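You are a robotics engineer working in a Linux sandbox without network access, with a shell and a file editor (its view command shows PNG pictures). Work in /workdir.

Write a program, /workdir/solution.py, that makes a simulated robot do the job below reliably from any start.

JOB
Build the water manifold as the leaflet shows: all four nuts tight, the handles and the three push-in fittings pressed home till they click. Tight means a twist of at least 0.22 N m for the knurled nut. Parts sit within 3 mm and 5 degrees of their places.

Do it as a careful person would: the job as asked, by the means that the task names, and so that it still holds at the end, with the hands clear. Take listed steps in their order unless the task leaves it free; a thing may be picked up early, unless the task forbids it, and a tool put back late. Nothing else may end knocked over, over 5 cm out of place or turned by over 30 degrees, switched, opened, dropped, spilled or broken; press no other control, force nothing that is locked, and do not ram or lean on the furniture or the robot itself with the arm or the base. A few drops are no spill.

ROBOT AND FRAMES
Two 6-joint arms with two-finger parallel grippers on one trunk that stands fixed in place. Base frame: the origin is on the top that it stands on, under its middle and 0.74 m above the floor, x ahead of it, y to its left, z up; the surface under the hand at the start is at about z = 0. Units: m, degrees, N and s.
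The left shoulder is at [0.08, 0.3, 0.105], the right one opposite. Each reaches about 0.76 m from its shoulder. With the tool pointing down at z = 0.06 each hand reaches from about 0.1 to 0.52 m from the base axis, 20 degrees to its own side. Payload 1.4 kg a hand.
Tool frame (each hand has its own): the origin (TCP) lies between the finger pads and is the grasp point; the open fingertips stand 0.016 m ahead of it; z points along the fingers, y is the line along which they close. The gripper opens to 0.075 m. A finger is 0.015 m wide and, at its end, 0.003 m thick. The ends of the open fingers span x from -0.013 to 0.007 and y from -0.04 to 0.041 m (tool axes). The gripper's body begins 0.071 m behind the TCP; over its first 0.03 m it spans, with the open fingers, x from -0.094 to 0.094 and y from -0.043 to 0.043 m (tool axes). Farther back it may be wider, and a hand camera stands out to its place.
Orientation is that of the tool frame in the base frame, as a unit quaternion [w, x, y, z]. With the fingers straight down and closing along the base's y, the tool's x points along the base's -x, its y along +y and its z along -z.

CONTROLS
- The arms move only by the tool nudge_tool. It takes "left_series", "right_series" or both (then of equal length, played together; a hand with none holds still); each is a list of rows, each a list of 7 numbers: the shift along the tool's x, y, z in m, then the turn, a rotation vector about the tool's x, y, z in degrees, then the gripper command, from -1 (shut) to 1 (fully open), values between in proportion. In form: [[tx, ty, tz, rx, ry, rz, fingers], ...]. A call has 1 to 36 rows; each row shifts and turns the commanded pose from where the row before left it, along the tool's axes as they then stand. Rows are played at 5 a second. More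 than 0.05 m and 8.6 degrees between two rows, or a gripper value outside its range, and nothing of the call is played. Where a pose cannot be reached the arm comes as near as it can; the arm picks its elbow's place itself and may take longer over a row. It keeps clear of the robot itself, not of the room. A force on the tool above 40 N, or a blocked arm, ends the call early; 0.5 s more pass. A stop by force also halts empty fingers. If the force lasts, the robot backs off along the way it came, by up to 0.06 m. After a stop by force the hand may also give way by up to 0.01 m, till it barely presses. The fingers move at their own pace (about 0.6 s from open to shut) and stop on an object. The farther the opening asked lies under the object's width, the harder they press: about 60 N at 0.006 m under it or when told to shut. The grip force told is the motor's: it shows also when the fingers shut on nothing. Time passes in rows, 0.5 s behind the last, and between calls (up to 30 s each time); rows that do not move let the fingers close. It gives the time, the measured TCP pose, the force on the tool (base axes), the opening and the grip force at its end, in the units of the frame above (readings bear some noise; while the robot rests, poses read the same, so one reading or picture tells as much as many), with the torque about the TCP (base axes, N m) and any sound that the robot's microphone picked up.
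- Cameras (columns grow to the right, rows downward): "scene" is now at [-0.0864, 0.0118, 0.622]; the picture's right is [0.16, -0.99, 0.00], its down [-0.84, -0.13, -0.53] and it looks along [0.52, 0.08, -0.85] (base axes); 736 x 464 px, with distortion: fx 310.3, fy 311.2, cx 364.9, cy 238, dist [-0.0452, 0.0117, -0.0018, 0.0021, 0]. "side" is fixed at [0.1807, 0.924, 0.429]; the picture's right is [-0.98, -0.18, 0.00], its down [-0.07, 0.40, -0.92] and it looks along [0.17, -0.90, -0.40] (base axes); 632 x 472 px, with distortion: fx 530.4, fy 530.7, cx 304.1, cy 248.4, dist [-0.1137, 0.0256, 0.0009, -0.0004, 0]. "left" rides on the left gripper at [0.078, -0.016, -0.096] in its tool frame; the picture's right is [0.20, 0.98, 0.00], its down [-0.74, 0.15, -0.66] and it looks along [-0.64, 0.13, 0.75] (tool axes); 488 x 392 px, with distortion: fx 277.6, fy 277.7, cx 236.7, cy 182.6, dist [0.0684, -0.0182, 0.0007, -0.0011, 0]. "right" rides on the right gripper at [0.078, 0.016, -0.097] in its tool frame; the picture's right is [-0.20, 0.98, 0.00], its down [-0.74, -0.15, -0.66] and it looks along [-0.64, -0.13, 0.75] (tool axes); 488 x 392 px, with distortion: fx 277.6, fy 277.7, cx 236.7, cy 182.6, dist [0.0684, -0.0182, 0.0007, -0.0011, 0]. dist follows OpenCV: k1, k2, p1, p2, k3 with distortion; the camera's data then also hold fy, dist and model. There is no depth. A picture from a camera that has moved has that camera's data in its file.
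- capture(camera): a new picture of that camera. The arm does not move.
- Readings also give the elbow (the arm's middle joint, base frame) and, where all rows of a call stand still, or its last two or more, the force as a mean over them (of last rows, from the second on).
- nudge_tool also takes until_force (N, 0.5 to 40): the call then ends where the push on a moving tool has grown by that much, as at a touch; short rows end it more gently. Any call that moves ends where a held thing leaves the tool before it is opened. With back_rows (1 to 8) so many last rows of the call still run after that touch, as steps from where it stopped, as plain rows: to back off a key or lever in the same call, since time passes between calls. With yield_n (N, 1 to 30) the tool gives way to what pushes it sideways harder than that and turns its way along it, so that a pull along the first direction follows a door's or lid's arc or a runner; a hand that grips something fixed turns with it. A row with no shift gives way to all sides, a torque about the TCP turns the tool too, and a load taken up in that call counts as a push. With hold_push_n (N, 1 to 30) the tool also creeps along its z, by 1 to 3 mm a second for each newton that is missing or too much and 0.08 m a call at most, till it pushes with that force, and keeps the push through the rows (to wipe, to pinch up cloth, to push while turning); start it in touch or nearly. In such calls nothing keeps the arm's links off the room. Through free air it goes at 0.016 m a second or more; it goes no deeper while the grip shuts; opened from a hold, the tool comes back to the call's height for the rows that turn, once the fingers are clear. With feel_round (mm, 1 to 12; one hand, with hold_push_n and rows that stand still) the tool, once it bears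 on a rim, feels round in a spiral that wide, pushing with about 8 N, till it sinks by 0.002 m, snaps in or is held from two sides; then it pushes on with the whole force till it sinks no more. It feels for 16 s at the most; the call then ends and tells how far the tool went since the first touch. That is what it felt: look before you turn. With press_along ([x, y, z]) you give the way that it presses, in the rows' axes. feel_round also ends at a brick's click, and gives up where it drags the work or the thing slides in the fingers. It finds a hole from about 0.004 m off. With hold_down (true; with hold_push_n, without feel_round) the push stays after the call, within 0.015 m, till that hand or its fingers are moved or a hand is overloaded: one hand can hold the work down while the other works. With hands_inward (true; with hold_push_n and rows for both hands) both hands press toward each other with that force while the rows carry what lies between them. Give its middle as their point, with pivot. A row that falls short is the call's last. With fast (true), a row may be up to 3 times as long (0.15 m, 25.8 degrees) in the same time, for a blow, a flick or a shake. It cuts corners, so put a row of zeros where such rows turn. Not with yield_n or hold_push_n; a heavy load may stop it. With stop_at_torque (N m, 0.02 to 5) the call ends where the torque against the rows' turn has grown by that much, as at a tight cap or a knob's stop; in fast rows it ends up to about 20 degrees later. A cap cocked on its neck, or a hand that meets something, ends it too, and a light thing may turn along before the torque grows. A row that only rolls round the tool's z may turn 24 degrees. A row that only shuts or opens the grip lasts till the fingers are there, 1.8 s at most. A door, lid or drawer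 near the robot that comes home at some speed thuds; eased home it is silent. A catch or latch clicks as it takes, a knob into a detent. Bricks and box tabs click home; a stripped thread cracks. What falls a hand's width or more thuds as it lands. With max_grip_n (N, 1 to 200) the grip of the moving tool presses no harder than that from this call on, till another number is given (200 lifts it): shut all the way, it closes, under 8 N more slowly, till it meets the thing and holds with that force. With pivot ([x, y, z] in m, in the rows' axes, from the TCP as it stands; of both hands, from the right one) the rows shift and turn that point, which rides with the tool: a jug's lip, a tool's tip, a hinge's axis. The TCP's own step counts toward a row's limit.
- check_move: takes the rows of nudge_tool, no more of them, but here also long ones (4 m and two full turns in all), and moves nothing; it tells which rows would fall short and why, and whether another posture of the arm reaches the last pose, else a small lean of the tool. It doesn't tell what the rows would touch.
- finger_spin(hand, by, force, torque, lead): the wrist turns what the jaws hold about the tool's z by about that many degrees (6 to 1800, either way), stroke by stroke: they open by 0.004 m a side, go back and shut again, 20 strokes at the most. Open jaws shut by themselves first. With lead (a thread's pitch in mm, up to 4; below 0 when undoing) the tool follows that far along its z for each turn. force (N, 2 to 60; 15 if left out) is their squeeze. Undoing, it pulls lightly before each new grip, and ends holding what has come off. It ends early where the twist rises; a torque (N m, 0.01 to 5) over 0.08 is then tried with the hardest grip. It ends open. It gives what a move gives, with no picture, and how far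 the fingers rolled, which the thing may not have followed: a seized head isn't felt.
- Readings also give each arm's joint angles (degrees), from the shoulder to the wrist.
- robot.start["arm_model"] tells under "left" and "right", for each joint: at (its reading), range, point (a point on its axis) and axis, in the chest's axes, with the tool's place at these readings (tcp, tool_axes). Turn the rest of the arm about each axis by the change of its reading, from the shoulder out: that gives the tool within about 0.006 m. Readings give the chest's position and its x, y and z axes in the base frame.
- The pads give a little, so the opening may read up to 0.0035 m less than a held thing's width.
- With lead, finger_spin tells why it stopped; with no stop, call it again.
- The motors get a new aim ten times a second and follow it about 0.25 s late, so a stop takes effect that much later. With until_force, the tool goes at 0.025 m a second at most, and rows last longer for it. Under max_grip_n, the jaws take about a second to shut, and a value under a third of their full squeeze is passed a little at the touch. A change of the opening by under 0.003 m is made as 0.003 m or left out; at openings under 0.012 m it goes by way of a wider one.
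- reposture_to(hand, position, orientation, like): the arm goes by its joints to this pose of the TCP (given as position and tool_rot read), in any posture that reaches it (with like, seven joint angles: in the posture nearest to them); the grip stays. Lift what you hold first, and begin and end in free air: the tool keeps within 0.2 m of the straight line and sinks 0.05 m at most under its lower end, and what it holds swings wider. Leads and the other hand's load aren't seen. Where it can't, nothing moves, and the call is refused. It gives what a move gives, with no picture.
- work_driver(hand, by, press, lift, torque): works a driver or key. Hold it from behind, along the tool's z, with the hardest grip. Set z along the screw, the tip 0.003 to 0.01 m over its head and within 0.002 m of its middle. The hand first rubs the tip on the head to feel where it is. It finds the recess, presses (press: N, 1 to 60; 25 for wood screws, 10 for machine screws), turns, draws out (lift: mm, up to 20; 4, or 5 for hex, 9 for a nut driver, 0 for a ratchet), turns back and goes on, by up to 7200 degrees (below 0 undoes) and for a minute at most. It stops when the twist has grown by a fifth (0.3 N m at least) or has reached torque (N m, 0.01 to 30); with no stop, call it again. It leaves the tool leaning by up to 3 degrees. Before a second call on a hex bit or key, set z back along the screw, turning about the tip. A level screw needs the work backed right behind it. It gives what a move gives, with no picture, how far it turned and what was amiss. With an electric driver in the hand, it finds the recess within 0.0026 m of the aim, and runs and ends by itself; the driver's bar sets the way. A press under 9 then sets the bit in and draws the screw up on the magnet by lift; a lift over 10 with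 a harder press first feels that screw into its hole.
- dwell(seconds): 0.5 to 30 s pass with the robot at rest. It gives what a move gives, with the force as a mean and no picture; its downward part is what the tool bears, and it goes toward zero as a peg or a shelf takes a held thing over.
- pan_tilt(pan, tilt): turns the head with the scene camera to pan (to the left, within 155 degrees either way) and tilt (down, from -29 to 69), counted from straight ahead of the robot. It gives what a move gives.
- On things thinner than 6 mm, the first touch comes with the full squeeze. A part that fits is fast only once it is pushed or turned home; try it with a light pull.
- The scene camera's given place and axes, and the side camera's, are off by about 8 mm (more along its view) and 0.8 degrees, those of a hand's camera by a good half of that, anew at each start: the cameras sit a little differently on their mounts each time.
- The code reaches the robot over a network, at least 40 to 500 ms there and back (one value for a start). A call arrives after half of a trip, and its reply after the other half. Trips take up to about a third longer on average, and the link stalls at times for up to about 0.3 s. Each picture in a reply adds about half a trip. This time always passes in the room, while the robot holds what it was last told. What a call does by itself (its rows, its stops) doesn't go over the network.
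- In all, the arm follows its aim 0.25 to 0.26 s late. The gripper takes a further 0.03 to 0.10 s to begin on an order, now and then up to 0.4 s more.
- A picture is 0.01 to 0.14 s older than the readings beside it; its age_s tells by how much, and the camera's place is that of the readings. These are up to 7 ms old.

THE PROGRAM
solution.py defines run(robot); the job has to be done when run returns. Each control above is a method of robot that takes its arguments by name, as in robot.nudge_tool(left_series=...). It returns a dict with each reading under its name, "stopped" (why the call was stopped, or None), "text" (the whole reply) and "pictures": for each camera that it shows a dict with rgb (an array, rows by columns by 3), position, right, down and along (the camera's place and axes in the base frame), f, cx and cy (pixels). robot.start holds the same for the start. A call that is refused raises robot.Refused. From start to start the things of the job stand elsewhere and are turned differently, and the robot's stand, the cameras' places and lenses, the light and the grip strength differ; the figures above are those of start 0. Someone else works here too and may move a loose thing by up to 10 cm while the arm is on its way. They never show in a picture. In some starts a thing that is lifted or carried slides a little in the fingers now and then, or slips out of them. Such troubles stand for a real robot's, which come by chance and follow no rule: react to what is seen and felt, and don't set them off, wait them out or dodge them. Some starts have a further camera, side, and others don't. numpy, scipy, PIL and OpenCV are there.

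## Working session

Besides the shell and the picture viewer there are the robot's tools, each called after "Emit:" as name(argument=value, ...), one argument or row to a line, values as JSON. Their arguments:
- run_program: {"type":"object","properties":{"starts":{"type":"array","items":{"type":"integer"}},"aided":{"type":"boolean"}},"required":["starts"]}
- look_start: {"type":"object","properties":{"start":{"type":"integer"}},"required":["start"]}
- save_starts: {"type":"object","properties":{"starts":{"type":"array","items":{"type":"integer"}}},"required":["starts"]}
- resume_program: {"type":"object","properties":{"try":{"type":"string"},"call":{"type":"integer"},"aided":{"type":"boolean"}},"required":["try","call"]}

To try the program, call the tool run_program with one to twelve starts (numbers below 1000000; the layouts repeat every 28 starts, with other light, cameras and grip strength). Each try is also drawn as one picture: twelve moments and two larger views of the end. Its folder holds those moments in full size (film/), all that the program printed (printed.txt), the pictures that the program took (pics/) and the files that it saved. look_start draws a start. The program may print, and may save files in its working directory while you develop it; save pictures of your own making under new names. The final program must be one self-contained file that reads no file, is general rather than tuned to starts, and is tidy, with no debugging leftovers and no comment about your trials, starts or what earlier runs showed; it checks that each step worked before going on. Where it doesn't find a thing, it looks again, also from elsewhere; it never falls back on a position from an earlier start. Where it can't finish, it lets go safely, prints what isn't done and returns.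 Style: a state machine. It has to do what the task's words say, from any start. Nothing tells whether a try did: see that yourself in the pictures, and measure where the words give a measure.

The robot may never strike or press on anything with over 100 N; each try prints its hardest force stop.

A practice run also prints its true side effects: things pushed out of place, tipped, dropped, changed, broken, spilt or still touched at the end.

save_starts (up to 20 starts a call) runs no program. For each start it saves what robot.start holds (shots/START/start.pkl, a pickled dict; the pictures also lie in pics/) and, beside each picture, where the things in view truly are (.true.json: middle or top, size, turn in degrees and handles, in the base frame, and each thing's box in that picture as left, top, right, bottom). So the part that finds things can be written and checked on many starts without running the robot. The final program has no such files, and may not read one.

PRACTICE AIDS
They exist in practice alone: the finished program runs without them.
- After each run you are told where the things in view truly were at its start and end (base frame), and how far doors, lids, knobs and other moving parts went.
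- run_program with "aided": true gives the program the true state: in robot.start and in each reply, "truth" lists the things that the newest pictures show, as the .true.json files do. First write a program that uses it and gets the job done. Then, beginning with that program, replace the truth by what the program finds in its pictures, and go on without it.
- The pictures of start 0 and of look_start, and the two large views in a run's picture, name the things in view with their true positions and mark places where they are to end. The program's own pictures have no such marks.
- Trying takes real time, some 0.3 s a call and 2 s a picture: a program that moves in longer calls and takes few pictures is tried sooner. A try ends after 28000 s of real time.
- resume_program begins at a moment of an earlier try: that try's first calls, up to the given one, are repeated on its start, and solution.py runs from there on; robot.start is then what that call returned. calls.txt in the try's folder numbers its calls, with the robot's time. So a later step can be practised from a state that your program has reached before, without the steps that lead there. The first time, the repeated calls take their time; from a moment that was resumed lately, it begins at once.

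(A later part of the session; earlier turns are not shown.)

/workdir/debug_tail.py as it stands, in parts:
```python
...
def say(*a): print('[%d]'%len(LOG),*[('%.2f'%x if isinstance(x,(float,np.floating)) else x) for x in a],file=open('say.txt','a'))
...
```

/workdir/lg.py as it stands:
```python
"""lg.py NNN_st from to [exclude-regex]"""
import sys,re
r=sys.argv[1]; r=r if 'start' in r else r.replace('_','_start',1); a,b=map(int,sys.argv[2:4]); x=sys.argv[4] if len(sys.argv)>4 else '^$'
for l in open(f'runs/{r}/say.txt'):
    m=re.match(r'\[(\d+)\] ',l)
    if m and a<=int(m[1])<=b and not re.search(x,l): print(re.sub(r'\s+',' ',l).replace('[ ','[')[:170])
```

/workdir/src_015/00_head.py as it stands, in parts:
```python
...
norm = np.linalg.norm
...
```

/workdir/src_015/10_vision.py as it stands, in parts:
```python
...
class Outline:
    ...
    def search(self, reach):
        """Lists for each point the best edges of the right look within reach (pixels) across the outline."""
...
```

```bash
cd /workdir; python3 lg.py 016_30 28 72 'wide' | cut -c1-230; cat vw.py
```

```text
[30] see cartridge ok 0.77 n178 vis0.79 m1 [-0. -0.4 -0.4 -0.6 0.4 0.4] 
[31] grasp err [0.7 -0.1 1.6 0.3 0.2 0. ] 
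[32] gripped low [272.3 138.2 0. ] tilt [0. -0.] lag [0.3 -0.1 0.6 0.1 0. 0. ] F [-1.1, 0.7, 0.0] T [0.03, 0.03, -0.01] open 12.90 52.10 
[33] STATE carry right cartridge (hot pipe, right) t 143.50 
[35] lag 0.60 [0.6 16.5 0.6 3. -0.2 0.8] 
[35] STATE align right cartridge (hot pipe, right) t 153.90 
[36] lag 0.05 [-0.4 14. 2.7 3. -0. 0.2] 
[36] TROUBLE something holds the right hand up 
[36] STATE recover right cartridge (hot pipe, right) t 157.00 
[39] STATE survey right cartridge (hot pipe, right) t 163.40 
[41] lag 0.60 [-2.6 -2.4 10. -1.4 -0.4 -0.5] 
[43] see board ok 0.65 n408 vis0.73 m1 [-1.1 -0.9 -1.6 -0.1 -0. 0. ] 
[43] locate [451.1 39.4 44.7] 0.93 
[43] locate [451.1 39.4 44.7] 0.93 
[43] see arrester ok 0.90 n50 vis1.00 m0 [0.1 -0.1 0.9 -0. -0. 0. ] 
[43] see gauge ok 0.68 n48 vis1.00 m0 [0.1 0. 1.1 0. 0. 0. ] 
[43] see vent ok 0.86 n63 vis1.00 m0 [0. 0.2 1.4 -0. 0. -0. ] 
[43] see cartridge ok 0.83 n55 vis0.84 m0 [0.2 0.1 0.3 0. 0. 0. ] 
[43] see cartridge ok 0.81 n52 vis0.83 m0 [0.1 0. 0.8 0. 0. -0. ] 
[43] see cartridge ok 0.77 n53 vis0.79 m0 [0. -0. 0.2 0. -0. 0. ] 
[43] see red handle ok 0.97 n37 vis1.00 m0 [0.1 0. 0.5 -0. -0. 0. ] 
[43] see red handle ok 0.97 n36 vis0.95 m0 [0.2 -0.2 0.6 -0. -0. 0. ] 
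[43] see blue handle ok 0.98 n51 vis0.91 m0 [0.1 -0. -0.2 -0. -0. -0. ] 
[43] see blue handle ok 0.96 n58 vis0.94 m0 [0. 0. 0.2 -0. 0. -0. ] 
[43] see ring ok 0.94 n62 vis1.00 m0 [0.1 0.1 0.3 0. 0. -0. ] 
[43] see ring ok 0.94 n56 vis1.00 m0 [0.1 0.1 0.1 0. 0. -0. ] 
[43] see ring ok 0.94 n54 vis1.00 m0 [0. 0. 0. 0. -0. 0.] 
[43] see ring ok 0.94 n58 vis1.00 m0 [0.1 0.1 0.1 -0. 0. -0. ] 
[43] see nut ok 0.90 n59 vis1.00 m0 [0.1 0.2 -0.5 0. 0. 0. ] 
[43] see nut ok 0.76 n68 vis1.00 m0 [0.1 -0.3 -2.2 0. -0. 0. ] 
[43] see nut ok 0.70 n44 vis0.91 m0 [-0.3 0.1 -0.6 0. 0. -0. ] 
[43] see nut ok 0.60 n55 vis1.00 m0 [0.3 -0.2 -1.1 0. -0. 0. ] 
[43] STATE calibrate right cartridge (hot pipe, right) t 177.20 
[43] STATE choose right cartridge (hot pipe, right) t 177.20 
[43] STATE carry right cartridge (hot pipe, right) t 177.20 
[45] lag 0.60 [3.9 -17.2 3.6 -3.6 -1.1 -1.4] 
[45] STATE align right cartridge (hot pipe, right) t 193.10 
[46] lag 0.05 [8.4 -11.7 2.9 -2.7 -1.9 -0.4] 
[46] TROUBLE something holds the right hand up 
[46] STATE recover right cartridge (hot pipe, right) t 196.40 
[49] STATE survey right cartridge (hot pipe, right) t 202.80 
[51] lag 0.60 [3.3 3.7 -10.3 2.6 0.3 0.7] 
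[53] see board ok 0.65 n408 vis0.73 m1 [-0.7 -0.6 -1.5 -0. 0. -0. ] 
[53] locate [451. 39.2 44.7] 0.93 
[53] locate [450.9 39.2 44.7] 0.93 
[53] see arrester ok 0.90 n50 vis1.00 m0 [0. 0. 0.6 -0. -0. 0. ] 
[53] see gauge ok 0.68 n48 vis1.00 m0 [0. 0.1 0.9 0. -0. 0. ] 
[53] see vent ok 0.86 n63 vis1.00 m0 [-0.1 0.1 1.3 -0. 0. 0. ] 
[53] see cartridge ok 0.86 n56 vis0.84 m0 [0.1 0.1 0.2 0. 0. 0. ] 
[53] see cartridge ok 0.82 n53 vis0.83 m0 [0.1 0.1 0.7 0. 0. -0. ] 
[53] see cartridge ok 0.78 n54 vis0.79 m0 [0.1 0.1 0.1 0. -0. 0. ] 
[53] see red handle ok 0.97 n37 vis1.00 m0 [0.1 0.1 0.4 -0. -0. 0. ] 
[53] see red handle ok 0.94 n35 vis0.95 m0 [0.1 -0.1 0.5 -0. -0. 0. ] 
[53] see blue handle ok 0.98 n52 vis0.91 m0 [0. -0. -0. -0. 0. -0.] 
[53] see blue handle ok 0.93 n57 vis0.94 m0 [0.1 0. 0.1 -0. 0. -0. ] 
[53] see ring ok 0.94 n62 vis1.00 m0 [0. 0.1 0.2 0. 0. -0. ] 
[53] see ring ok 0.93 n56 vis1.00 m0 [0.1 0. 0.2 0. 0. -0. ] 
[53] see ring ok 0.93 n54 vis1.00 m0 [0. 0. 0.1 -0. -0. 0. ] 
[53] see ring ok 0.93 n58 vis1.00 m0 [-0. 0.1 0.1 0. 0. -0. ] 
[53] see nut ok 0.92 n60 vis1.00 m0 [-0. -0.1 -0.3 -0. 0. -0. ] 
[53] see nut ok 0.75 n68 vis1.00 m0 [0.1 -0.4 -2.1 0. -0. 0. ] 
[53] see nut ok 0.70 n44 vis0.91 m0 [0.1 0. -0.5 0. -0. -0. ] 
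[53] see nut ok 0.60 n54 vis1.00 m0 [0. -0.1 -1. 0. -0. 0. ] 
[53] STATE calibrate right cartridge (hot pipe, right) t 216.60 
[53] STATE choose right cartridge (hot pipe, right) t 216.60 
[53] STATE carry right cartridge (hot pipe, right) t 216.60 
[55] lag 0.60 [0.1 -17.5 0.7 -3.2 0.2 -1. ] 
[55] STATE align right cartridge (hot pipe, right) t 232.30 
[56] lag 0.05 [4.8 -12.1 2.2 -2.5 -1.2 0.3] 
[56] TROUBLE something holds the right hand up 
[56] STATE recover right cartridge (hot pipe, right) t 235.40 
[59] STATE survey right cartridge (hot pipe, right) t 241.80 
[61] lag 0.60 [6.2 4.5 -20.2 3.9 0.4 1.3] 
[63] see board ok 0.65 n410 vis0.73 m0 [-0.5 -0.5 -1.6 -0. 0. -0. ] 
[63] locate [450.9 39.1 44.7] 0.93 
[63] locate [450.9 39.2 44.7] 0.93 
[63] see arrester ok 0.90 n50 vis1.00 m0 [0.1 -0.2 0.8 -0. -0. 0. ] 
[63] see gauge ok 0.68 n48 vis1.00 m0 [0. -0. 1. 0. -0. 0.] 
[63] see vent ok 0.86 n63 vis1.00 m0 [-0. 0.1 1.3 -0. 0. -0. ] 
[63] see cartridge ok 0.84 n55 vis0.84 m0 [0. 0.1 0.3 0. 0. -0. ] 
[63] see cartridge ok 0.82 n53 vis0.83 m0 [0. 0.1 0.7 0. 0. -0. ] 
[63] see cartridge ok 0.76 n53 vis0.79 m0 [0.1 -0.1 0.1 0. -0. 0. ] 
[63] see red handle ok 0.97 n37 vis1.00 m0 [0. -0. 0.4 -0. -0. 0. ] 
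[63] see red handle ok 0.94 n35 vis0.95 m0 [0.1 -0.1 0.4 -0. -0. 0. ] 
[63] see blue handle ok 0.98 n51 vis0.91 m0 [0.1 -0.1 -0.1 -0. 0. -0. ] 
[63] see blue handle ok 0.95 n58 vis0.94 m0 [0.1 -0. 0.1 -0. 0. -0. ] 
[63] see ring ok 0.94 n62 vis1.00 m0 [0. 0.1 0.3 0. 0. -0. ] 
[63] see ring ok 0.94 n56 vis1.00 m0 [-0. 0. 0.1 0. 0. -0. ] 
[63] see ring ok 0.94 n54 vis1.00 m0 [0. 0. 0.1 -0. -0. -0. ] 
[63] see ring ok 0.93 n58 vis1.00 m0 [-0. 0.1 0.2 -0. 0. -0. ] 
[63] see nut ok 0.92 n60 vis1.00 m0 [0. -0.1 -0.3 -0. 0. -0. ] 
[63] see nut ok 0.75 n68 vis1.00 m0 [0.1 -0.3 -1.8 0. -0. 0. ] 
[63] see nut ok 0.71 n44 vis0.91 m0 [0. 0. -0.5 0. 0. -0. ] 
[63] see nut ok 0.62 n56 vis1.00 m0 [0.2 -0. -1. 0. -0. 0. ] 
[63] STATE calibrate right cartridge (hot pipe, right) t 255.60 
[63] STATE choose right cartridge (hot pipe, right) t 255.60 
[63] STATE carry right cartridge (hot pipe, right) t 255.60 
[65] lag 0.60 [2.8 -15.7 -4.9 -2.8 -0.1 -0.8] 
[65] STATE align right cartridge (hot pipe, right) t 271.30 
[66] >> nudge_tool stopped in row 5 (right hand): the held thing left the tool; the commanded pose is now the measured one 
[66] TROUBLE stopped in row 5 (right hand): the held thing left the tool; the commanded pose is now the measured one 
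[66] STATE recover right cartridge (hot pipe, right) t 273.60 
[69] STATE revisit right cartridge (hot pipe, right) t 280.20 
[70] STATE inspect right cartridge (hot pipe, right) t 283.70 
[71] see board ok 0.70 n526 vis0.45 m5 [-2. -0.7 1.2 -0.3 -0.1 -0. ] 
[71] fitted cartridge 0.36 [-0. -0.4 -3.1 -1.1 0.2 0. ] 53.46 
[71] forget cartridge [424. -197.9 56.6] 
[71] STATE comb right cartridge (hot pipe, right) t 283.70 
"""vw.py cols scale RUN call[r]... RUN call...  pictures of runs with the fitted outlines; scale>1 crops round the last fit"""
from dev import *
ims=[]; sc=float(sys.argv[2]); lab=[]
for a in sys.argv[3:]:
    if '_' in a: run='runs/'+a.replace('_','_start') if 'start' not in a else 'runs/'+a; L=runlog(run); continue
    c=int(a.rstrip('rl'))
    while L['log'][c-1][0]!='capture': c+=1
    p=runpic(run,L,c); im=cv2.resize(np.clip(p.rgb[...,::-1],0,255).astype(np.uint8),None,fx=sc,fy=sc,interpolation=cv2.INTER_CUBIC if sc>1 else cv2.INTER_AREA); mid=p.size/2
    for d in L['dump']:
        if d['call']==c and not (a.endswith('l') and d['name']!='load'):
            if len(d['px']) and (mid==p.size/2).all(): mid=d['px'].mean(0)
            if not a.endswith('r'):
                for q,v in zip(d['px'],d['sup']): cv2.circle(im,tuple(np.rint(((q+.5)*sc-.5)*8).astype(int).tolist()),5,((0,255,0) if d['ok'] else (0,200,255)) if v>.4 else (255,0,255),-1,cv2.LINE_AA,3)
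    if sc>1: im=cv2.getRectSubPix(im,(380,380),tuple(map(float,mid*sc)))
    ims.append(im); lab.append(run.split('start')[1]+':%d'%c)
mont(ims,int(sys.argv[1]),labels=lab)
```

```bash
cd /workdir; cat aimlog.py; python3 aimlog.py 016_30 right 20 70 | cut -c1-220; grep -c " lag " runs/016_start*/say.txt
```

```text
"""aimlog.py NNN_st hand from to : integrated command (from the call before 'from') against the readings, in joints"""
from dev import *
np.set_printoptions(precision=1)
L=runlog('runs/'+sys.argv[1].replace('_','_start'))['log']; h=sys.argv[2]; a,b=map(int,sys.argv[3:5]); T=None
for i,(n,k,o) in enumerate(L,1):
    if n!='nudge_tool' or h+'_series' not in k or i>b: continue
    if i<a: T=toolT(o,h); continue
    Q=[]
    for r in k[h+'_series']: T=T@screw(np.array(r[:6])*[1e3,1e3,1e3,1,1,1]); Q.append(joints_for(SIDES[h],T))
    q=joints_for(SIDES[h],toolT(o,h))
    print(i,len(Q),'q',q,'q-cmd',q-Q[-1],'d',difference(toolT(o,h),T),'minJ3 %.0f'%min(x[2] for x in Q),o[h+'_ft_force'])
    if 'out of reach' in o['text'] or 'measured one' in o['text']: T=toolT(o,h)
21 20 q [19.8 -1.6 95.3 77.3 93.  48.4] q-cmd [ 0.2 -0.2 -0.2  0.5 -0.1 -0.5] d [-2.3  0.3  1.6  0.   0.1  0.7] minJ3 92 [-0.3, -0.8, 0.2]
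23 33 q [ 15.   -0.9  97.   75.1  85.9 -50.4] q-cmd [ 0.3 -0.2  0.1  0.2  0.3  0.1] d [-1.6  0.   0.2 -0.3  0.1  0.1] minJ3 95 [0.1, 0.7, 0.1]
25 36 q [60.2 18.4 52.2 81.  89.  -1.8] q-cmd [ 0.2  0.  -0.2  0.2 -0.  -0.2] d [-1.2  0.   0.7 -0.1 -0.   0.4] minJ3 52 [5.2, 6.3, 7.4]
26 24 q [64.  51.6 35.  83.3 89.4  2.1] q-cmd [ 0.4 -1.2  1.9 -0.8  0.  -0. ] d [-4.  -0.3  1.2  0.1 -0.1  0.5] minJ3 33 [0.6, 1.1, 1.2]
28 11 q [64.1 51.7 35.2 82.9 89.6  2.6] q-cmd [ 0.3 -0.6  1.7 -0.8  0.2  0.1] d [-2.1 -0.5 -2.6 -0.3 -0.   0.1] minJ3 33 [1.4, 3.0, 0.6]
29 6 q [64.1 50.8 44.8 74.1 89.5  2.5] q-cmd [ 0.2 -0.6  1.4 -0.7  0.3  0. ] d [-1.8 -0.9 -1.1 -0.2 -0.2  0.2] minJ3 36 [2.5, 2.8, 1.8]
31 11 q [64.1 51.  46.4 72.2 89.1  2.4] q-cmd [ 0.2 -0.3  0.8 -0.3 -0.1 -0.1] d [-2.4 -0.2 -0.7 -0.1  0.1  0.3] minJ3 45 [-1.9, -2.9, -1.7]
32 3 q [64.1 51.  46.4 72.2 89.1  2.4] q-cmd [ 0.2 -0.3  0.8 -0.3 -0.1 -0.1] d [-2.4 -0.2 -0.7 -0.1  0.1  0.3] minJ3 46 [-1.1, 0.7, 0.0]
33 10 q [64.  51.9 34.1 83.7 89.1  2.4] q-cmd [ 0.2 -0.1  0.4 -0.2 -0.  -0. ] d [-2.   0.7 -0.7 -0.   0.   0.3] minJ3 34 [-3.4, -7.0, -3.6]
34 36 q [17.3 24.7 68.4 76.2 88.   2. ] q-cmd [ 1.1  0.4 -0.1 -0.4 -1.   0.4] d [-0.8 10.6 -1.9  1.   0.2  0.9] minJ3 34 [3.6, 3.0, 1.4]
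35 6 q [15.9 23.9 69.6 75.4 86.3  2.3] q-cmd [ 1.3  0.2 -0.1 -1.  -2.7  0.7] d [-0.3 17.4 -0.4  2.9 -0.1  1.1] minJ3 69 [0.4, 3.2, -0.1]
36 11 q [15.6 23.6 70.5 74.9 86.3  2.5] q-cmd [ 1.5  0.  -0.3 -0.7 -4.8  1.1] d [-2.6 24.6  1.6  5.   0.4  1.2] minJ3 70 [-2.7, 3.4, -1.4]
37 3 q [15.5 23.7 70.3 75.1 86.   2.7] q-cmd [ 0.7  0.1  0.1 -0.2 -2.3  0.4] d [-2.5 11.2 -0.4  2.3  0.6  0.8] minJ3 70 [-4.4, 0.7, -3.2]
38 5 q [15.6 23.7 70.3 75.1 86.2  2.8] q-cmd [ 0.7  0.1  0.  -0.2 -2.2  0.4] d [-2.4 11.2 -0.5  2.1  0.6  0.8] minJ3 70 [-1.9, 1.0, -2.2]
39 10 q [15.6 23.1 60.1 82.7 88.   3. ] q-cmd [ 0.4  0.2  0.1  0.2 -0.3  0.2] d [-1.9  3.3 -1.9  0.2  0.6  0.3] minJ3 60 [0.8, -0.3, 0.1]
40 36 q [-56.8   5.9  77.3  81.4  90.2   0.8] q-cmd [ 0.3  0.5 -0.4  0.5  0.1 -0.1] d [ 0.9  1.1 -1.   0.5  0.4  0.4] minJ3 60 [3.7, -1.9, 0.2]
41 23 q [-90.8  -2.1  86.8  79.8  89.5  -0.2] q-cmd [ 0.4  0.5 -0.2  0.3  0.  -0.1] d [ 1.7 -0.  -1.1  0.6  0.   0.4] minJ3 78 [-0.8, -0.8, -0.4]
44 36 q [-11.9  16.6  74.2  77.5  89.8   1.4] q-cmd [-0.  -0.4  0.7  0.  -0.   0. ] d [-2.8  0.6 -0.9  0.1  0.4 -0. ] minJ3 74 [4.8, -3.1, 2.2]
45 19 q [13.9 23.6 69.4 76.8 92.9  1.3] q-cmd [-0.6 -0.2  0.1  0.2  3.  -0.5] d [  2.  -12.8   1.1  -2.9  -0.7  -0.7] minJ3 69 [-1.5, -4.1, -1.9]
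46 12 q [14.2 23.8 70.1 74.9 92.1  0.7] q-cmd [-0.7  0.2 -0.3 -0.7  5.4 -1. ] d [  9.5 -18.9  -0.   -5.1  -2.2  -0.7] minJ3 69 [-0.3, -4.4, -1.6]
47 3 q [14.2 24.  69.7 75.  92.1  0.7] q-cmd [-0.   0.2  0.2 -0.2  2.4 -0.3] d [ 2.1 -6.9 -1.7 -2.3 -0.5 -0.2] minJ3 70 [8.2, -0.4, 1.9]
48 5 q [14.2 24.  69.7 75.  92.1  0.7] q-cmd [-0.   0.2  0.2 -0.2  2.4 -0.3] d [ 2.2 -6.9 -1.8 -2.3 -0.5 -0.2] minJ3 70 [1.4, -1.9, -0.6]
49 10 q [14.1 23.8 58.8 82.5 90.   0.8] q-cmd [ 0.2  0.6 -0.2  0.2  0.3 -0.1] d [ 0.6  0.6 -3.1 -0.5  0.5  0.2] minJ3 59 [-5.1, -1.3, -4.5]
50 36 q [-56.3   7.2  80.7  80.2  89.2   0.3] q-cmd [ 0.6  0.4 -0.4  0.3  0.2  0.1] d [ 2.4  1.  -0.5  0.2  0.4  0.5] minJ3 58 [6.8, -5.4, 4.1]
51 23 q [-89.1  -1.   90.4  79.2  90.4   0.1] q-cmd [ 0.6  0.2 -0.2  0.2 -0.   0.1] d [ 2.8 -0.3 -0.1  0.2 -0.   0.5] minJ3 82 [-0.3, -1.0, 0.4]
54 36 q [-11.3  17.6  75.7  77.1  88.7   1.1] q-cmd [ 0.1 -0.1  0.2  0.2  0.4 -0.1] d [-1.6 -0.8 -0.4 -0.4  0.4  0.1] minJ3 76 [-8.0, 0.4, -5.6]
55 19 q [13.6 23.7 69.8 77.4 92.1  0.8] q-cmd [-1.  -0.   0.   1.   4.3 -0.8] d [  0.6 -19.9   0.2  -4.5  -0.2  -0.9] minJ3 70 [-2.3, -4.9, -1.3]
56 11 q [14.1 23.5 70.7 75.3 91.5  0. ] q-cmd [-1.1 -0.1 -0.2  0.4  6.2 -1.7] d [  6.1 -25.8   1.   -6.2  -1.6  -0.6] minJ3 70 [2.0, -4.2, 0.2]
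57 3 q [14.  23.7 70.5 75.3 91.5 -0.2] q-cmd [-0.5  0.1 -0.   0.4  3.7 -0.5] d [  2.2 -14.3  -0.7  -3.7  -0.4  -0.7] minJ3 70 [-2.0, -2.9, -1.7]
58 5 q [14.1 23.7 70.4 75.3 91.6 -0.1] q-cmd [-0.5  0.1 -0.1  0.4  3.8 -0.4] d [  2.2 -14.2  -0.7  -3.8  -0.5  -0.8] minJ3 70 [-1.9, -2.5, -2.3]
59 10 q [14.2 23.1 61.  81.7 88.2 -0.1] q-cmd [ 0.2  0.5  0.4 -0.1  0.3 -0.1] d [-0.2  0.4 -4.7 -0.5  0.7  0.2] minJ3 61 [6.1, 2.7, 1.6]
60 36 q [-54.8   7.5  83.4  78.9  87.5  -0. ] q-cmd [ 0.4  0.3  0.   0.2 -0.1 -0.1] d [ 1.7  2.  -1.7  0.5  0.2  0.5] minJ3 61 [2.8, -2.4, 1.6]
61 23 q [-88.4  -0.5  92.1  78.2  90.4   0.2] q-cmd [ 0.4  0.4 -0.3  0.1 -0.1 -0.1] d [ 1.9 -1.2 -0.3  0.2 -0.   0.5] minJ3 84 [0.0, -2.3, -0.9]
64 36 q [-11.   17.9  76.9  75.8  89.6   1.3] q-cmd [ 0.3 -0.1  0.5 -0.2  0.5  0.2] d [-1.1  0.7 -1.9 -0.4  0.4 -0. ] minJ3 76 [3.5, -2.1, 1.4]
65 19 q [13.7 23.8 70.9 75.7 91.7  0.6] q-cmd [-0.8 -0.1  0.1  0.2  3.1 -0.7] d [  2.3 -14.9  -0.   -3.2  -0.5  -0.6] minJ3 71 [-3.3, -2.7, -2.1]
66 11 q [15.6 24.  71.5 74.7 88.   1.5] q-cmd [ 0.5  0.2 -0.1  0.2  1.5 -0.1] d [-0.2 -1.2 -1.3 -1.5 -0.1  0.3] minJ3 70 [-0.6, -0.3, -0.5]
67 5 q [15.6 24.  71.5 74.7 88.   1.6] q-cmd [ 0. -0.  0. -0.  0.  0.] d [-0.1  0.2  0.   0.   0.   0. ] minJ3 72 [0.9, 0.4, 0.1]
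68 3 q [15.6 24.  71.5 74.7 88.   1.6] q-cmd [ 0. -0.  0. -0.  0.  0.] d [-0.1  0.2  0.   0.   0.   0. ] minJ3 72 [0.1, -0.7, -0.4]
69 10 q [15.6 22.9 61.9 81.5 87.9  1.5] q-cmd [-0.   0.3 -0.2  0.  -0.1 -0.1] d [ 0.8  0.4 -1.1  0.1  0.2  0.1] minJ3 62 [-1.0, -0.9, -1.5]
70 12 q [14.8 18.5 77.3 74.5 88.7  1.5] q-cmd [-0.1 -0.1  0.3 -0.  -0.6 -0. ] d [-1.2  0.7 -0.7  0.5  0.3  0. ] minJ3 62 [-0.7, -0.3, -0.7]
runs/016_start10/say.txt:135
runs/016_start16/say.txt:146
runs/016_start18/say.txt:139
runs/016_start20/say.txt:133
runs/016_start21/say.txt:138
runs/016_start24/say.txt:146
runs/016_start25/say.txt:134
runs/016_start27/say.txt:146
runs/016_start30/say.txt:159
runs/016_start35/say.txt:143
runs/016_start54/say.txt:139
runs/016_start9/say.txt:126
```

```bash
cd /workdir; cat > t.py <<'E'
import re,glob,numpy as np
for f in sorted(glob.glob('runs/01[46]_start*/say.txt')):
    st=None;first=False
    for l in open(f):
        if 'STATE align' in l: st=l.strip(); first=True
        m=re.search(r'align \[(.*?)\] hold \[(.*?)\]',l)
        if m and first:
            first=False
            h=np.array(m.group(2).split(),float)
            if np.linalg.norm(h[:3])>4.5 or abs(h[4])>5: print(f[5:17],st[:70],h)
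E
python3 t.py
```

```text
014_start10/ [806] STATE align right arrester (cold pipe, right) t 2364.60 [-4.1 -0.1 -8.7  0.4 11.  -0.2]
014_start40/ [716] STATE align right arrester (cold pipe, right) t 1927.00 [ 3.1 -0.4  4.6  0.  -0.2 -0.1]
```

```bash
cd /workdir; python3 lg.py 016_30 836 850 'wide|truth' | cut -c1-200 | head -30; python3 lg.py 016_35 760 770 'wide' | cut -c1-200 | head -12;  python3 lg.py 016_54 802 806 'wide' | cut -c1-200 | head; python3 vw.py 3 1 016_30 843 016_35 763 016_54 804
```

```text
[836] down 53 low [410.4 -312.6 58.6] tilt [-0.3 0.2] lag [0.5 0.1 5.6 -0.2 -0.3 -0. ] F [4.5, 0.5, 7.3] T [0.03, 0.21, -0.05] open 26.60 51.70 
[836] STATE press right arrester (cold pipe, right) t 2502.90 
[837] pressed 14 low [408.7 -312.8 57.2] tilt [0.4 0.1] lag [25.1 -1.7 31.3 -0.5 -8.4 -0. ] F [-2.6, 0.1, 10.3] T [0.01, -0.05, -0.02] open 26.60 51.70 
[838] >> nudge_tool heard: snap 
[838] pressed 22 low [407.5 -312.3 55.3] tilt [0.6 0.2] lag [40.4 -2.1 45.6 -0.8 -13.4 -0.2] F [2.0, -1.0, 20.9] T [0.04, -0.16, 0.0] open 26.60 52.30 
[839] eased low [409.3 -311.9 58.1] tilt [0.1 0.2] lag [-0.6 0.7 -0.5 -0. 0.5 -0. ] F [4.1, 0.6, 2.2] T [0.08, 0.19, 0.0] open 26.60 51.90 
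[839] STATE release right arrester (cold pipe, right) t 2512.30 
[842] STATE inspect right arrester (cold pipe, right) t 2519.90 
[843] see board NO 0.27 n25 vis0.16 m0 [0.5 -0. -0.2 -0. 0. 0. ] 
[843] see board NO 0.35 n31 vis0.15 m1 [3.1 -0.1 -1.1 -0.3 -0.6 0.8] 
[843] TROUBLE the board is not where it was 
[843] STATE recover right arrester (cold pipe, right) t 2519.90 
[846] STATE survey right arrester (cold pipe, right) t 2527.10 
[850] see board ok 0.58 n203 vis0.40 m0 [-0.3 -0.1 -1.2 0. -0. -0. ] 
[850] locate [450.5 38. 44.5] 0.93 
[850] locate [450.5 38. 44.5] 0.93 
[850] STATE calibrate right arrester (cold pipe, right) t 2538.70 
[850] STATE choose right arrester (cold pipe, right) t 2538.70 
[850] STATE revisit right arrester (cold pipe, right) t 2538.70 
[762] STATE inspect left vent (hot pipe, left) t 2277.40 
[763] see board NO 0.40 n75 vis0.12 m1 [0.3 -0.4 0.4 -0. 0.1 0.1] 
[763] see board NO 0.41 n76 vis0.12 m0 [-0.1 -0.8 1.3 0. -0.1 -0. ] 
[763] TROUBLE the board is not where it was 
[763] STATE recover left vent (hot pipe, left) t 2277.40 
[767] STATE survey left vent (hot pipe, left) t 2284.70 
[803] STATE inspect right arrester (cold pipe, right) t 2383.70 
[804] see board NO 0.31 n21 vis0.15 m0 [0.3 -0. -0.2 -0. 0.1 0. ] 
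[804] see board NO 0.36 n22 vis0.14 m1 [1. 0.4 -2.1 -0.1 -0.2 0.4] 
[804] TROUBLE the board is not where it was 
[804] STATE recover right arrester (cold pipe, right) t 2383.70 
```

View /workdir/v/a.jpg

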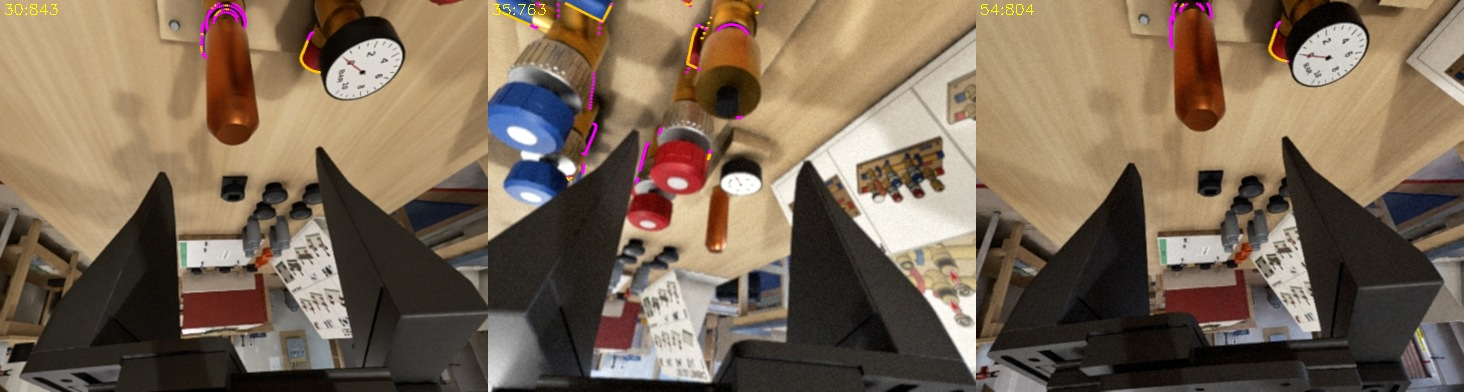

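```bash
cd /workdir; cat src/75_plan.py
```

```text
# ---------------------------------------------------------------------------- planning

@dataclass
class Errand:
    """Which arm takes which part to a slot, or to a stopover from where it can get there."""
    cost: float = np.inf
    arm: Arm = None
    pitch: float = None
    part: Part = None
    slot: Slot = None
    stopover: np.ndarray = None
    grip: Kind = None           # the part's kind, with the width and band by which it is taken

    def __post_init__(self):
        self.grip = self.grip or self.part and self.part.kind


class Planner:
    PITCHES = (10, 15, 20, 25, 30)
    STEEP_PITCHES = (35, 40, 43, 46, 48, 50)
    RIGHTING_PITCHES = (56, -44, 50, 62, -39, -50)      # holds of a fallen part with which it can be stood up,
    CROSSWISE_PITCHES = (85, 73, 97, -62, -75, -88, -100)   # and those with which it can only be laid elsewhere
    DETOUR_COST = 14.0
    MARGINS = np.array([3, 3, 6, 2, 3, 3])      # kept from the joints' limits

    def __init__(self, cell):
        self.cell = cell
        self.tried = []         # how and where fallen parts have been reached for

    @staticmethod
    def swivels(arm, place):
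        """The headings that a hand can take at a place, each with its cost."""
        return [(1.5 * abs(swivel / 90) ** 1.5, arm.heading(place) + swivel)
                for swivel in sorted(range(-108, 109, 12), key=abs)]

    def stance(self, arm, yaws, poses_for, opening, obstacles, least=2):
        """What it costs at best to take the tool through the poses for one of the yaws, and that yaw."""
        best = (np.inf, None)
        for cost, yaw in yaws:
            if cost >= best[0]:
                break
            room = np.inf
            for tool in poses_for(yaw):
                joints = arm.solve(tool, self.MARGINS, 1) if room > least else None
                room = 0 if joints is None else min(room, arm.room(joints, obstacles, opening))
            if room > least:
                best = min(best, (cost + 60 / room ** 1.5, yaw), key=lambda one: one[0])
        return best

    def on_bench(self, arm, part, hold, frame, width=None):
        """The stance for a part at this pose; the yaw is about its own axis.
        Round one that lies, the fingers may brush what it has rolled against."""
        if frame[2, 2] > 0.75:
            yaws, opening = self.swivels(arm, frame[:3, 3]), part.kind.width + 16
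        else:
            yaws, opening = [(abs(roll) / 10, 180 * (hold[0, 2] > 0) + roll) for roll in (0, 9, -9, 18, -18)], width
        return self.stance(arm, yaws, lambda yaw: part.kind.way_in(frame @ pose(axes=rz(yaw)), hold),
                           opening, self.cell.obstacles([part]))

    def on_board(self, arm, slot, hold):
        cell, kind = self.cell, slot.kind
        places = [cell.above(slot, height) for height in (kind.entry + 14, kind.home + 3, kind.home + 14)]
        return self.stance(arm, self.swivels(arm, places[0]),
                           lambda yaw: [pose(place, rz(yaw)) @ inverse(hold) for place in places],
                           kind.width + 10, cell.obstacles(cell.stack(slot)))

    def free_places(self, part):
        """Places near the board where the head saw bare bench and nothing stands now."""
        cell = self.cell
        bare = cv2.blur(cell.bench.layer("wood", 0), (int(80 / cell.bench.cell),) * 2)[::12, ::12] > 0.85
        places = np.c_[cell.bench.grid[::12, ::12][bare], np.zeros(bare.sum())]
        places = places[(norm(places - cell.board()[:3, 3], axis=1) < 330) & (places[:, 0] > 60)]
        solids = cell.obstacles([part]) + cell.arms[0].base + cell.arms[0].neighbours
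        return places[gaps(places + 10 * UP, solids) > 50]

    def errand(self, slots):
        """The next errand for open slots of one kind: the cheapest of the best pairing of parts and slots."""
        cell, kind = self.cell, slots[0].kind
        parts = cell.loose(kind)
        for part in parts:
            if part.fallen:
                return self.righting(part, slots[0])
        grips = [(arm, pitch) for arm in cell.arms for pitch in self.PITCHES + self.STEEP_PITCHES * bool(kind.rest)]
        putting = np.array([[self.on_board(arm, slot, kind.hold(pitch))[0] + ((pitch - 10) / 10) ** 2
                             for slot in slots] for arm, pitch in grips])

        def costs_from(part, place):
            taking = [self.on_bench(arm, part, kind.hold(pitch), pose(place))[0] if np.isfinite(costs).any() else np.inf
                      for (arm, pitch), costs in zip(grips, putting)]
            return putting + np.array(taking)[:, None]

        costs = np.array([costs_from(part, cell.place(part)) for part in parts])
        table = np.minimum(costs.min(1), self.DETOUR_COST)
        say('  table', table.tolist() and table)  #D
        row, column = min(zip(*linear_sum_assignment(table)), key=lambda pair: table[pair])
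        grip = costs[row, :, column].argmin()
        errands = [Errand(costs[row, grip, column], *grips[grip], parts[row], slots[column])]
        if errands[0].cost >= self.DETOUR_COST and not kind.rest:
            errands += [self.ferry(parts[row], slots[column], lambda place: costs_from(parts[row], place)[:, column])]
        best = min(errands, key=lambda errand: errand.cost)
        if not np.isfinite(best.cost):
            raise Trouble("no arm can bring a %s to its place" % kind.name)
        return best

    def ferry(self, part, slot, costs_from):
        """The errand that sets a part down where it is better to take from."""
        cell, start = self.cell, self.cell.place(part)
        pitches = (-30, -20, -10, 0, 5) + self.PITCHES + self.STEEP_PITCHES
        ways = [(self.on_bench(arm, part, grip.hold(pitch), pose(start))[0] + abs(pitch) / 4 + 4 * (grip is not part.kind),
                 arm, pitch, grip) for arm, pitch, grip in itertools.product(cell.arms, pitches, part.kind.grips())
                if grip.band[0] > 0]
        nearest = min(cell.arms, key=lambda arm: norm(foot_of(arm.side) - cell.above(slot, 0)))
        places = sorted(self.free_places(part), key=lambda place: abs(norm(place - foot_of(nearest.side)) - 350)
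                        + 0.25 * norm(place - start))
        for cost, arm, pitch, grip in sorted(ways, key=lambda way: way[0])[:4]:
            for place in places if np.isfinite(cost) else ():
                if self.resting_pose(arm, part, grip.hold(pitch), place) is not None and costs_from(place).min() < 5:
                    return Errand(cost + 3, arm, pitch, part, slot, place, grip)
        return Errand()

    def righting(self, part, slot):
        """The errand that picks up a fallen part. One that cannot stand on its own goes straight to its slot."""
        kind, frame, errands = part.kind, self.cell.frame(part), []
        pitches = self.RIGHTING_PITCHES + self.CROSSWISE_PITCHES
        tried = [way for way, place in self.tried if norm(place - frame[:3, 3]) < 8]
        for arm, grip, pitch in itertools.product(self.cell.arms, kind.grips(), pitches):
            cost = 2 * self.on_bench(arm, part, grip.hold(pitch), frame, grip.width)[0]
            if np.isfinite(cost) and kind.rest:
                cost += min(self.on_board(arm, slot, grip.hold(pitch))[0], self.DETOUR_COST)
            cost += (min(pitches.index(pitch) / 4, 1.5) + 4.5 * (pitch in self.CROSSWISE_PITCHES) if grip is kind
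                     else 8 + abs(abs(pitch) - 85) / 10)
            cost += 10 * tried.count((pitch, grip.width))
            errands.append(Errand(cost, arm, pitch, part, slot, None if kind.rest else frame[:3, 3], grip))
        best = min(errands, key=lambda errand: errand.cost)
        if not np.isfinite(best.cost):
            raise Trouble("no hand can get at the fallen %s" % kind.name)
        self.tried.append(((best.pitch, best.grip.width), frame[:3, 3]))
        return best

    def resting_pose(self, arm, part, hold, place, upright=True):
        """A pose in which the arm can leave a part at the place, or None. Upright, it may tilt so little that
        it falls on its foot; otherwise it lies so that it can be stood up next."""
        kind, obstacles, way = part.kind, self.cell.obstacles([part]), -np.sign(hold[0, 2])
        holds = [hold] + [kind.hold(self.RIGHTING_PITCHES[int(way < 0)])] * (not upright)
        for tilt in bearing([kind.height / 2, kind.radius]) * np.array([0, 0.2, 0.4]) if upright else [kind.lean]:
            def frame(yaw):
                return kind.resting(place, rz(yaw) @ ry(way * tilt))

            def poses_for(yaw):
                return [tool for one in holds for tool in kind.way_in(frame(yaw), one)]

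            _, yaw = self.stance(arm, self.swivels(arm, place), poses_for, kind.width + 16, obstacles, 13)
            if yaw is not None:
                return frame(yaw)
        return None

    def leaving_pose(self, arm, near):
        """The nearest resting pose for the arm's load; failing that, any pose in which it touches the bench."""
        places = sorted(self.free_places(arm.load), key=lambda place: norm(place - near))
        for upright, place in itertools.product([True] * (not arm.load.kind.rest) + [False], places[:6] + places[6::5]):
            frame = self.resting_pose(arm, arm.load, arm.hold(), place, upright)
            if frame is not None:
                return frame
        for place in places:
            frame = arm.load.kind.resting(place, facing(arm.heading(place), 10) @ arm.hold()[:3, :3])
            way = arm.load.kind.way_in(frame, arm.hold())
            if self.stance(arm, [(0, 0)], lambda _: way, arm.opening + 16, self.cell.obstacles())[1] is not None:
                return frame
        raise Trouble("there is no free place in reach")

    def round_nut(self, arm, slot, pitch, swivel, rise=0.0):
        place = self.cell.above(slot, NUT_TIGHT_Z + 2 + rise)
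        return pose(place, rz(arm.heading(place) + swivel)) @ inverse(NUT.hold(pitch))

    def strokes(self, slot):
        """The arm and the pitch that give the longest strokes on a nut, and the swivels where these begin and end."""
        options = []
        for arm, pitch in itertools.product(self.cell.arms, range(0, 25, 4)):
            obstacles = self.cell.obstacles(self.cell.stack(slot))

            def free(swivel):
                joints = arm.solve(self.round_nut(arm, slot, pitch, swivel), self.MARGINS, 1)
                return joints is not None and arm.room(joints, obstacles, NUT.width + 18) > 4

            begin, end = (list(itertools.takewhile(free, range(0, way * 111, way * 10))) for way in (1, -1))
            if len(begin) + len(end) > 7:
                options.append((arm, pitch, begin[-1], end[-1]))
        if not options:
            raise Trouble("no arm has room to turn the nut")
        return max(options, key=lambda option: option[2] - option[3] - 3 * option[1])

    def viewpoint(self, arm, point, distance, swivel=0.0, roll=0.0):
        """A free pose from which the hand's camera has the point in clear view, or None."""
        obstacles = self.cell.obstacles() + [block([-900, -900, 0], [900, 900, 60])]
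        for pitch in range(10, 46, 5):
            axes = facing(arm.heading(point) + swivel, pitch, roll)
            tool = pose(point - axes @ (np.array([78, 0, -96]) + distance * ry(-28)[:, 2]), axes)
            joints = arm.solve(tool, 3.0, 1)
            if joints is not None and arm.room(joints, obstacles, WIDEST) > 28:
                return tool
        return None
```

```bash
cd /workdir
cat > t.py <<'E'
import re,glob,numpy as np,collections
D=collections.defaultdict(list)
for f in sorted(glob.glob('runs/01[46]_start*/say.txt')):
    st=None
    for l in open(f):
        m=re.search(r'STATE (\w+) (\w+) (\w+)',l)
        if m: st=(m.group(1),m.group(3))
        m=re.search(r'\[(\d+)\].*see (board|load) (\w+) ([\d.]+) n(\d+) vis([\d.]+)',l)
        if m and st[0] in('align','reach_nut','screw_down'): D[st+(m.group(2),)].append((float(m.group(4)),int(m.group(5)),f[5:8]+'_'+f[14:].split('/')[0]+':'+m.group(1)))
for k,v in sorted(D.items()):
    v.sort(); print(k,len(v),'med',v[len(v)//2][0],'minN',min(x[1] for x in v),v[:3])
E
python3 t.py | cut -c1-200; python3 lg.py 016_24 136 143 'wide' | cut -c1-180; python3 lg.py 016_54 64 70 'wide' | cut -c1-180 | tail -12;  python3 lg.py 016_10 565 570 'wide' | cut -c1-180 | tail -9
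```

```text
('align', 'arrester', 'board') 56 med 0.73 minN 94 [(0.59, 118, '016_30:834'), (0.61, 124, '014_50:745'), (0.62, 129, '016_30:832')]
('align', 'arrester', 'load') 59 med 0.8 minN 47 [(0.29, 47, '014_10:798'), (0.3, 49, '014_10:778'), (0.32, 53, '014_10:788')]
('align', 'blue', 'board') 120 med 0.74 minN 146 [(0.61, 146, '016_24:737'), (0.61, 154, '016_24:731'), (0.62, 146, '016_24:733')]
('align', 'blue', 'load') 127 med 0.87 minN 46 [(0.35, 46, '014_54:685'), (0.36, 47, '014_54:655'), (0.36, 47, '014_54:675')]
('align', 'cartridge', 'board') 281 med 0.75 minN 232 [(0.58, 304, '014_35:117'), (0.61, 319, '014_35:119'), (0.63, 311, '016_24:120')]
('align', 'cartridge', 'load') 281 med 0.67 minN 104 [(0.5, 104, '014_30:104'), (0.56, 118, '016_35:84'), (0.57, 114, '016_18:87')]
('align', 'gauge', 'board') 56 med 0.71 minN 213 [(0.64, 226, '014_15:800'), (0.65, 233, '014_15:804'), (0.65, 236, '014_15:802')]
('align', 'gauge', 'load') 56 med 0.75 minN 177 [(0.65, 179, '016_21:739'), (0.68, 177, '016_21:737'), (0.68, 192, '014_15:804')]
('align', 'nut', 'board') 286 med 0.73 minN 155 [(0.48, 155, '016_24:562'), (0.48, 157, '016_24:558'), (0.49, 158, '016_24:556')]
('align', 'nut', 'load') 286 med 0.87 minN 225 [(0.7, 226, '016_35:296'), (0.7, 228, '016_35:294'), (0.73, 237, '014_35:339')]
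('align', 'red', 'board') 136 med 0.79 minN 145 [(0.67, 148, '014_50:588'), (0.68, 145, '014_50:582'), (0.69, 154, '014_50:584')]
('align', 'red', 'load') 136 med 0.88 minN 61 [(0.43, 61, '014_50:582'), (0.45, 65, '014_50:584'), (0.46, 66, '014_50:588')]
('align', 'ring', 'board') 294 med 0.73 minN 201 [(0.51, 241, '014_35:239'), (0.52, 240, '014_35:241'), (0.58, 224, '016_24:248')]
('align', 'ring', 'load') 294 med 0.64 minN 73 [(0.44, 76, '016_35:202'), (0.45, 73, '014_35:192'), (0.46, 76, '016_16:167')]
('align', 'vent', 'board') 72 med 0.77 minN 232 [(0.67, 268, '016_35:754'), (0.68, 268, '016_35:752'), (0.69, 252, '014_10:715')]
('align', 'vent', 'load') 72 med 0.86 minN 180 [(0.77, 213, '016_24:761'), (0.77, 215, '016_24:763'), (0.77, 215, '016_24:765')]
('reach_nut', 'nut', 'board') 192 med 0.72 minN 155 [(0.61, 571, '016_24:335'), (0.61, 584, '016_24:338'), (0.62, 183, '016_35:386')]
('screw_down', 'nut', 'board') 288 med 0.71 minN 168 [(0.6, 225, '014_35:449'), (0.6, 575, '016_24:372'), (0.61, 222, '014_35:469')]
[136] grasp err [-0.5 0.5 0.1 -0.1 0. 0.1] 
[137] gripped low [256.5 161.2 0. ] tilt [0.1 -0. ] lag [-0.5 -0.4 0.1 -0. 0.1 -0.1] F [-0.5, 1.3, 1.0] T [0.02, 0.01, -0.01] open 25.30 56.30 
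[138] STATE carry left ring (cold pipe, left) t 387.80 
[140] STATE align left ring (cold pipe, left) t 399.60 
[142] see load ok 0.65 n117 vis0.86 m0 [-0. -0. 0.5 -0.3 -0.4 -0.4] 
[142] see board ok 0.65 n499 vis0.47 m1 [0.4 0.1 -0.5 0.1 0.1 -0.1] 
[142] align [0.5 -1.8] hold [-1.6 0.6 2.1 0.4 -2.2 0.1] 
[142] truth packing ring [265. -61. 138.] yaw -112.00 tilt 0 [0.133, 0.142] 
[142] truth valve cartridge [265. -60. 89.] yaw -131.00 tilt 0 [0.056, 0.122] 
[142] TROUBLE a pose is out of reach 
[142] STATE recover left ring (cold pipe, left) t 402.40 
[65] STATE inspect right cartridge (hot pipe, right) t 220.00 
[66] see board ok 0.80 n403 vis0.33 m1 [0.2 -0.1 0.4 -0.1 -0. -0. ] 
[66] fitted cartridge 0.67 [-0.2 -0.1 -0. -0. -0.2 0. ] 56.57 
[66] truth valve cartridge [421. -202. 89.] yaw -86.00 tilt 0 [0.056, 0.122] 
[66] STATE choose right cartridge (hot pipe, right) t 220.00 
[66] table [[2. 2. ] 
[66] errand 1.95 right 10 [534.5 -417.9 0. ] cartridge (hot pipe, left) None 
[66] STATE approach right cartridge (hot pipe, left) t 220.00 
[69] see cartridge ok 0.75 n142 vis0.78 m3 [1.5 3.8 2.9 -0. -0.4 -0.5] 
[69] STATE grasp right cartridge (hot pipe, left) t 231.20 
[69] TROUBLE a pose is out of reach 
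[69] STATE recover right cartridge (hot pipe, left) t 231.20 
[566] truth valve handle [355. -60. 121.] yaw -39.00 tilt 0 [0.11, 0.132] 
[566] STATE choose right red handle (hot pipe, left) t 1745.40 
[566] table [[1.7]] 
[566] errand 1.71 right 15 [562.3 -266.4 0. ] red handle (hot pipe, right) None 
[566] STATE approach right red handle (hot pipe, right) t 1745.40 
[569] see red handle ok 0.87 n116 vis0.98 m18 [1.5 6.8 6.4 -0.1 0. 0. ] 
[569] STATE grasp right red handle (hot pipe, right) t 1755.20 
[569] TROUBLE a pose is out of reach 
[569] STATE recover right red handle (hot pipe, right) t 1755.20 
```

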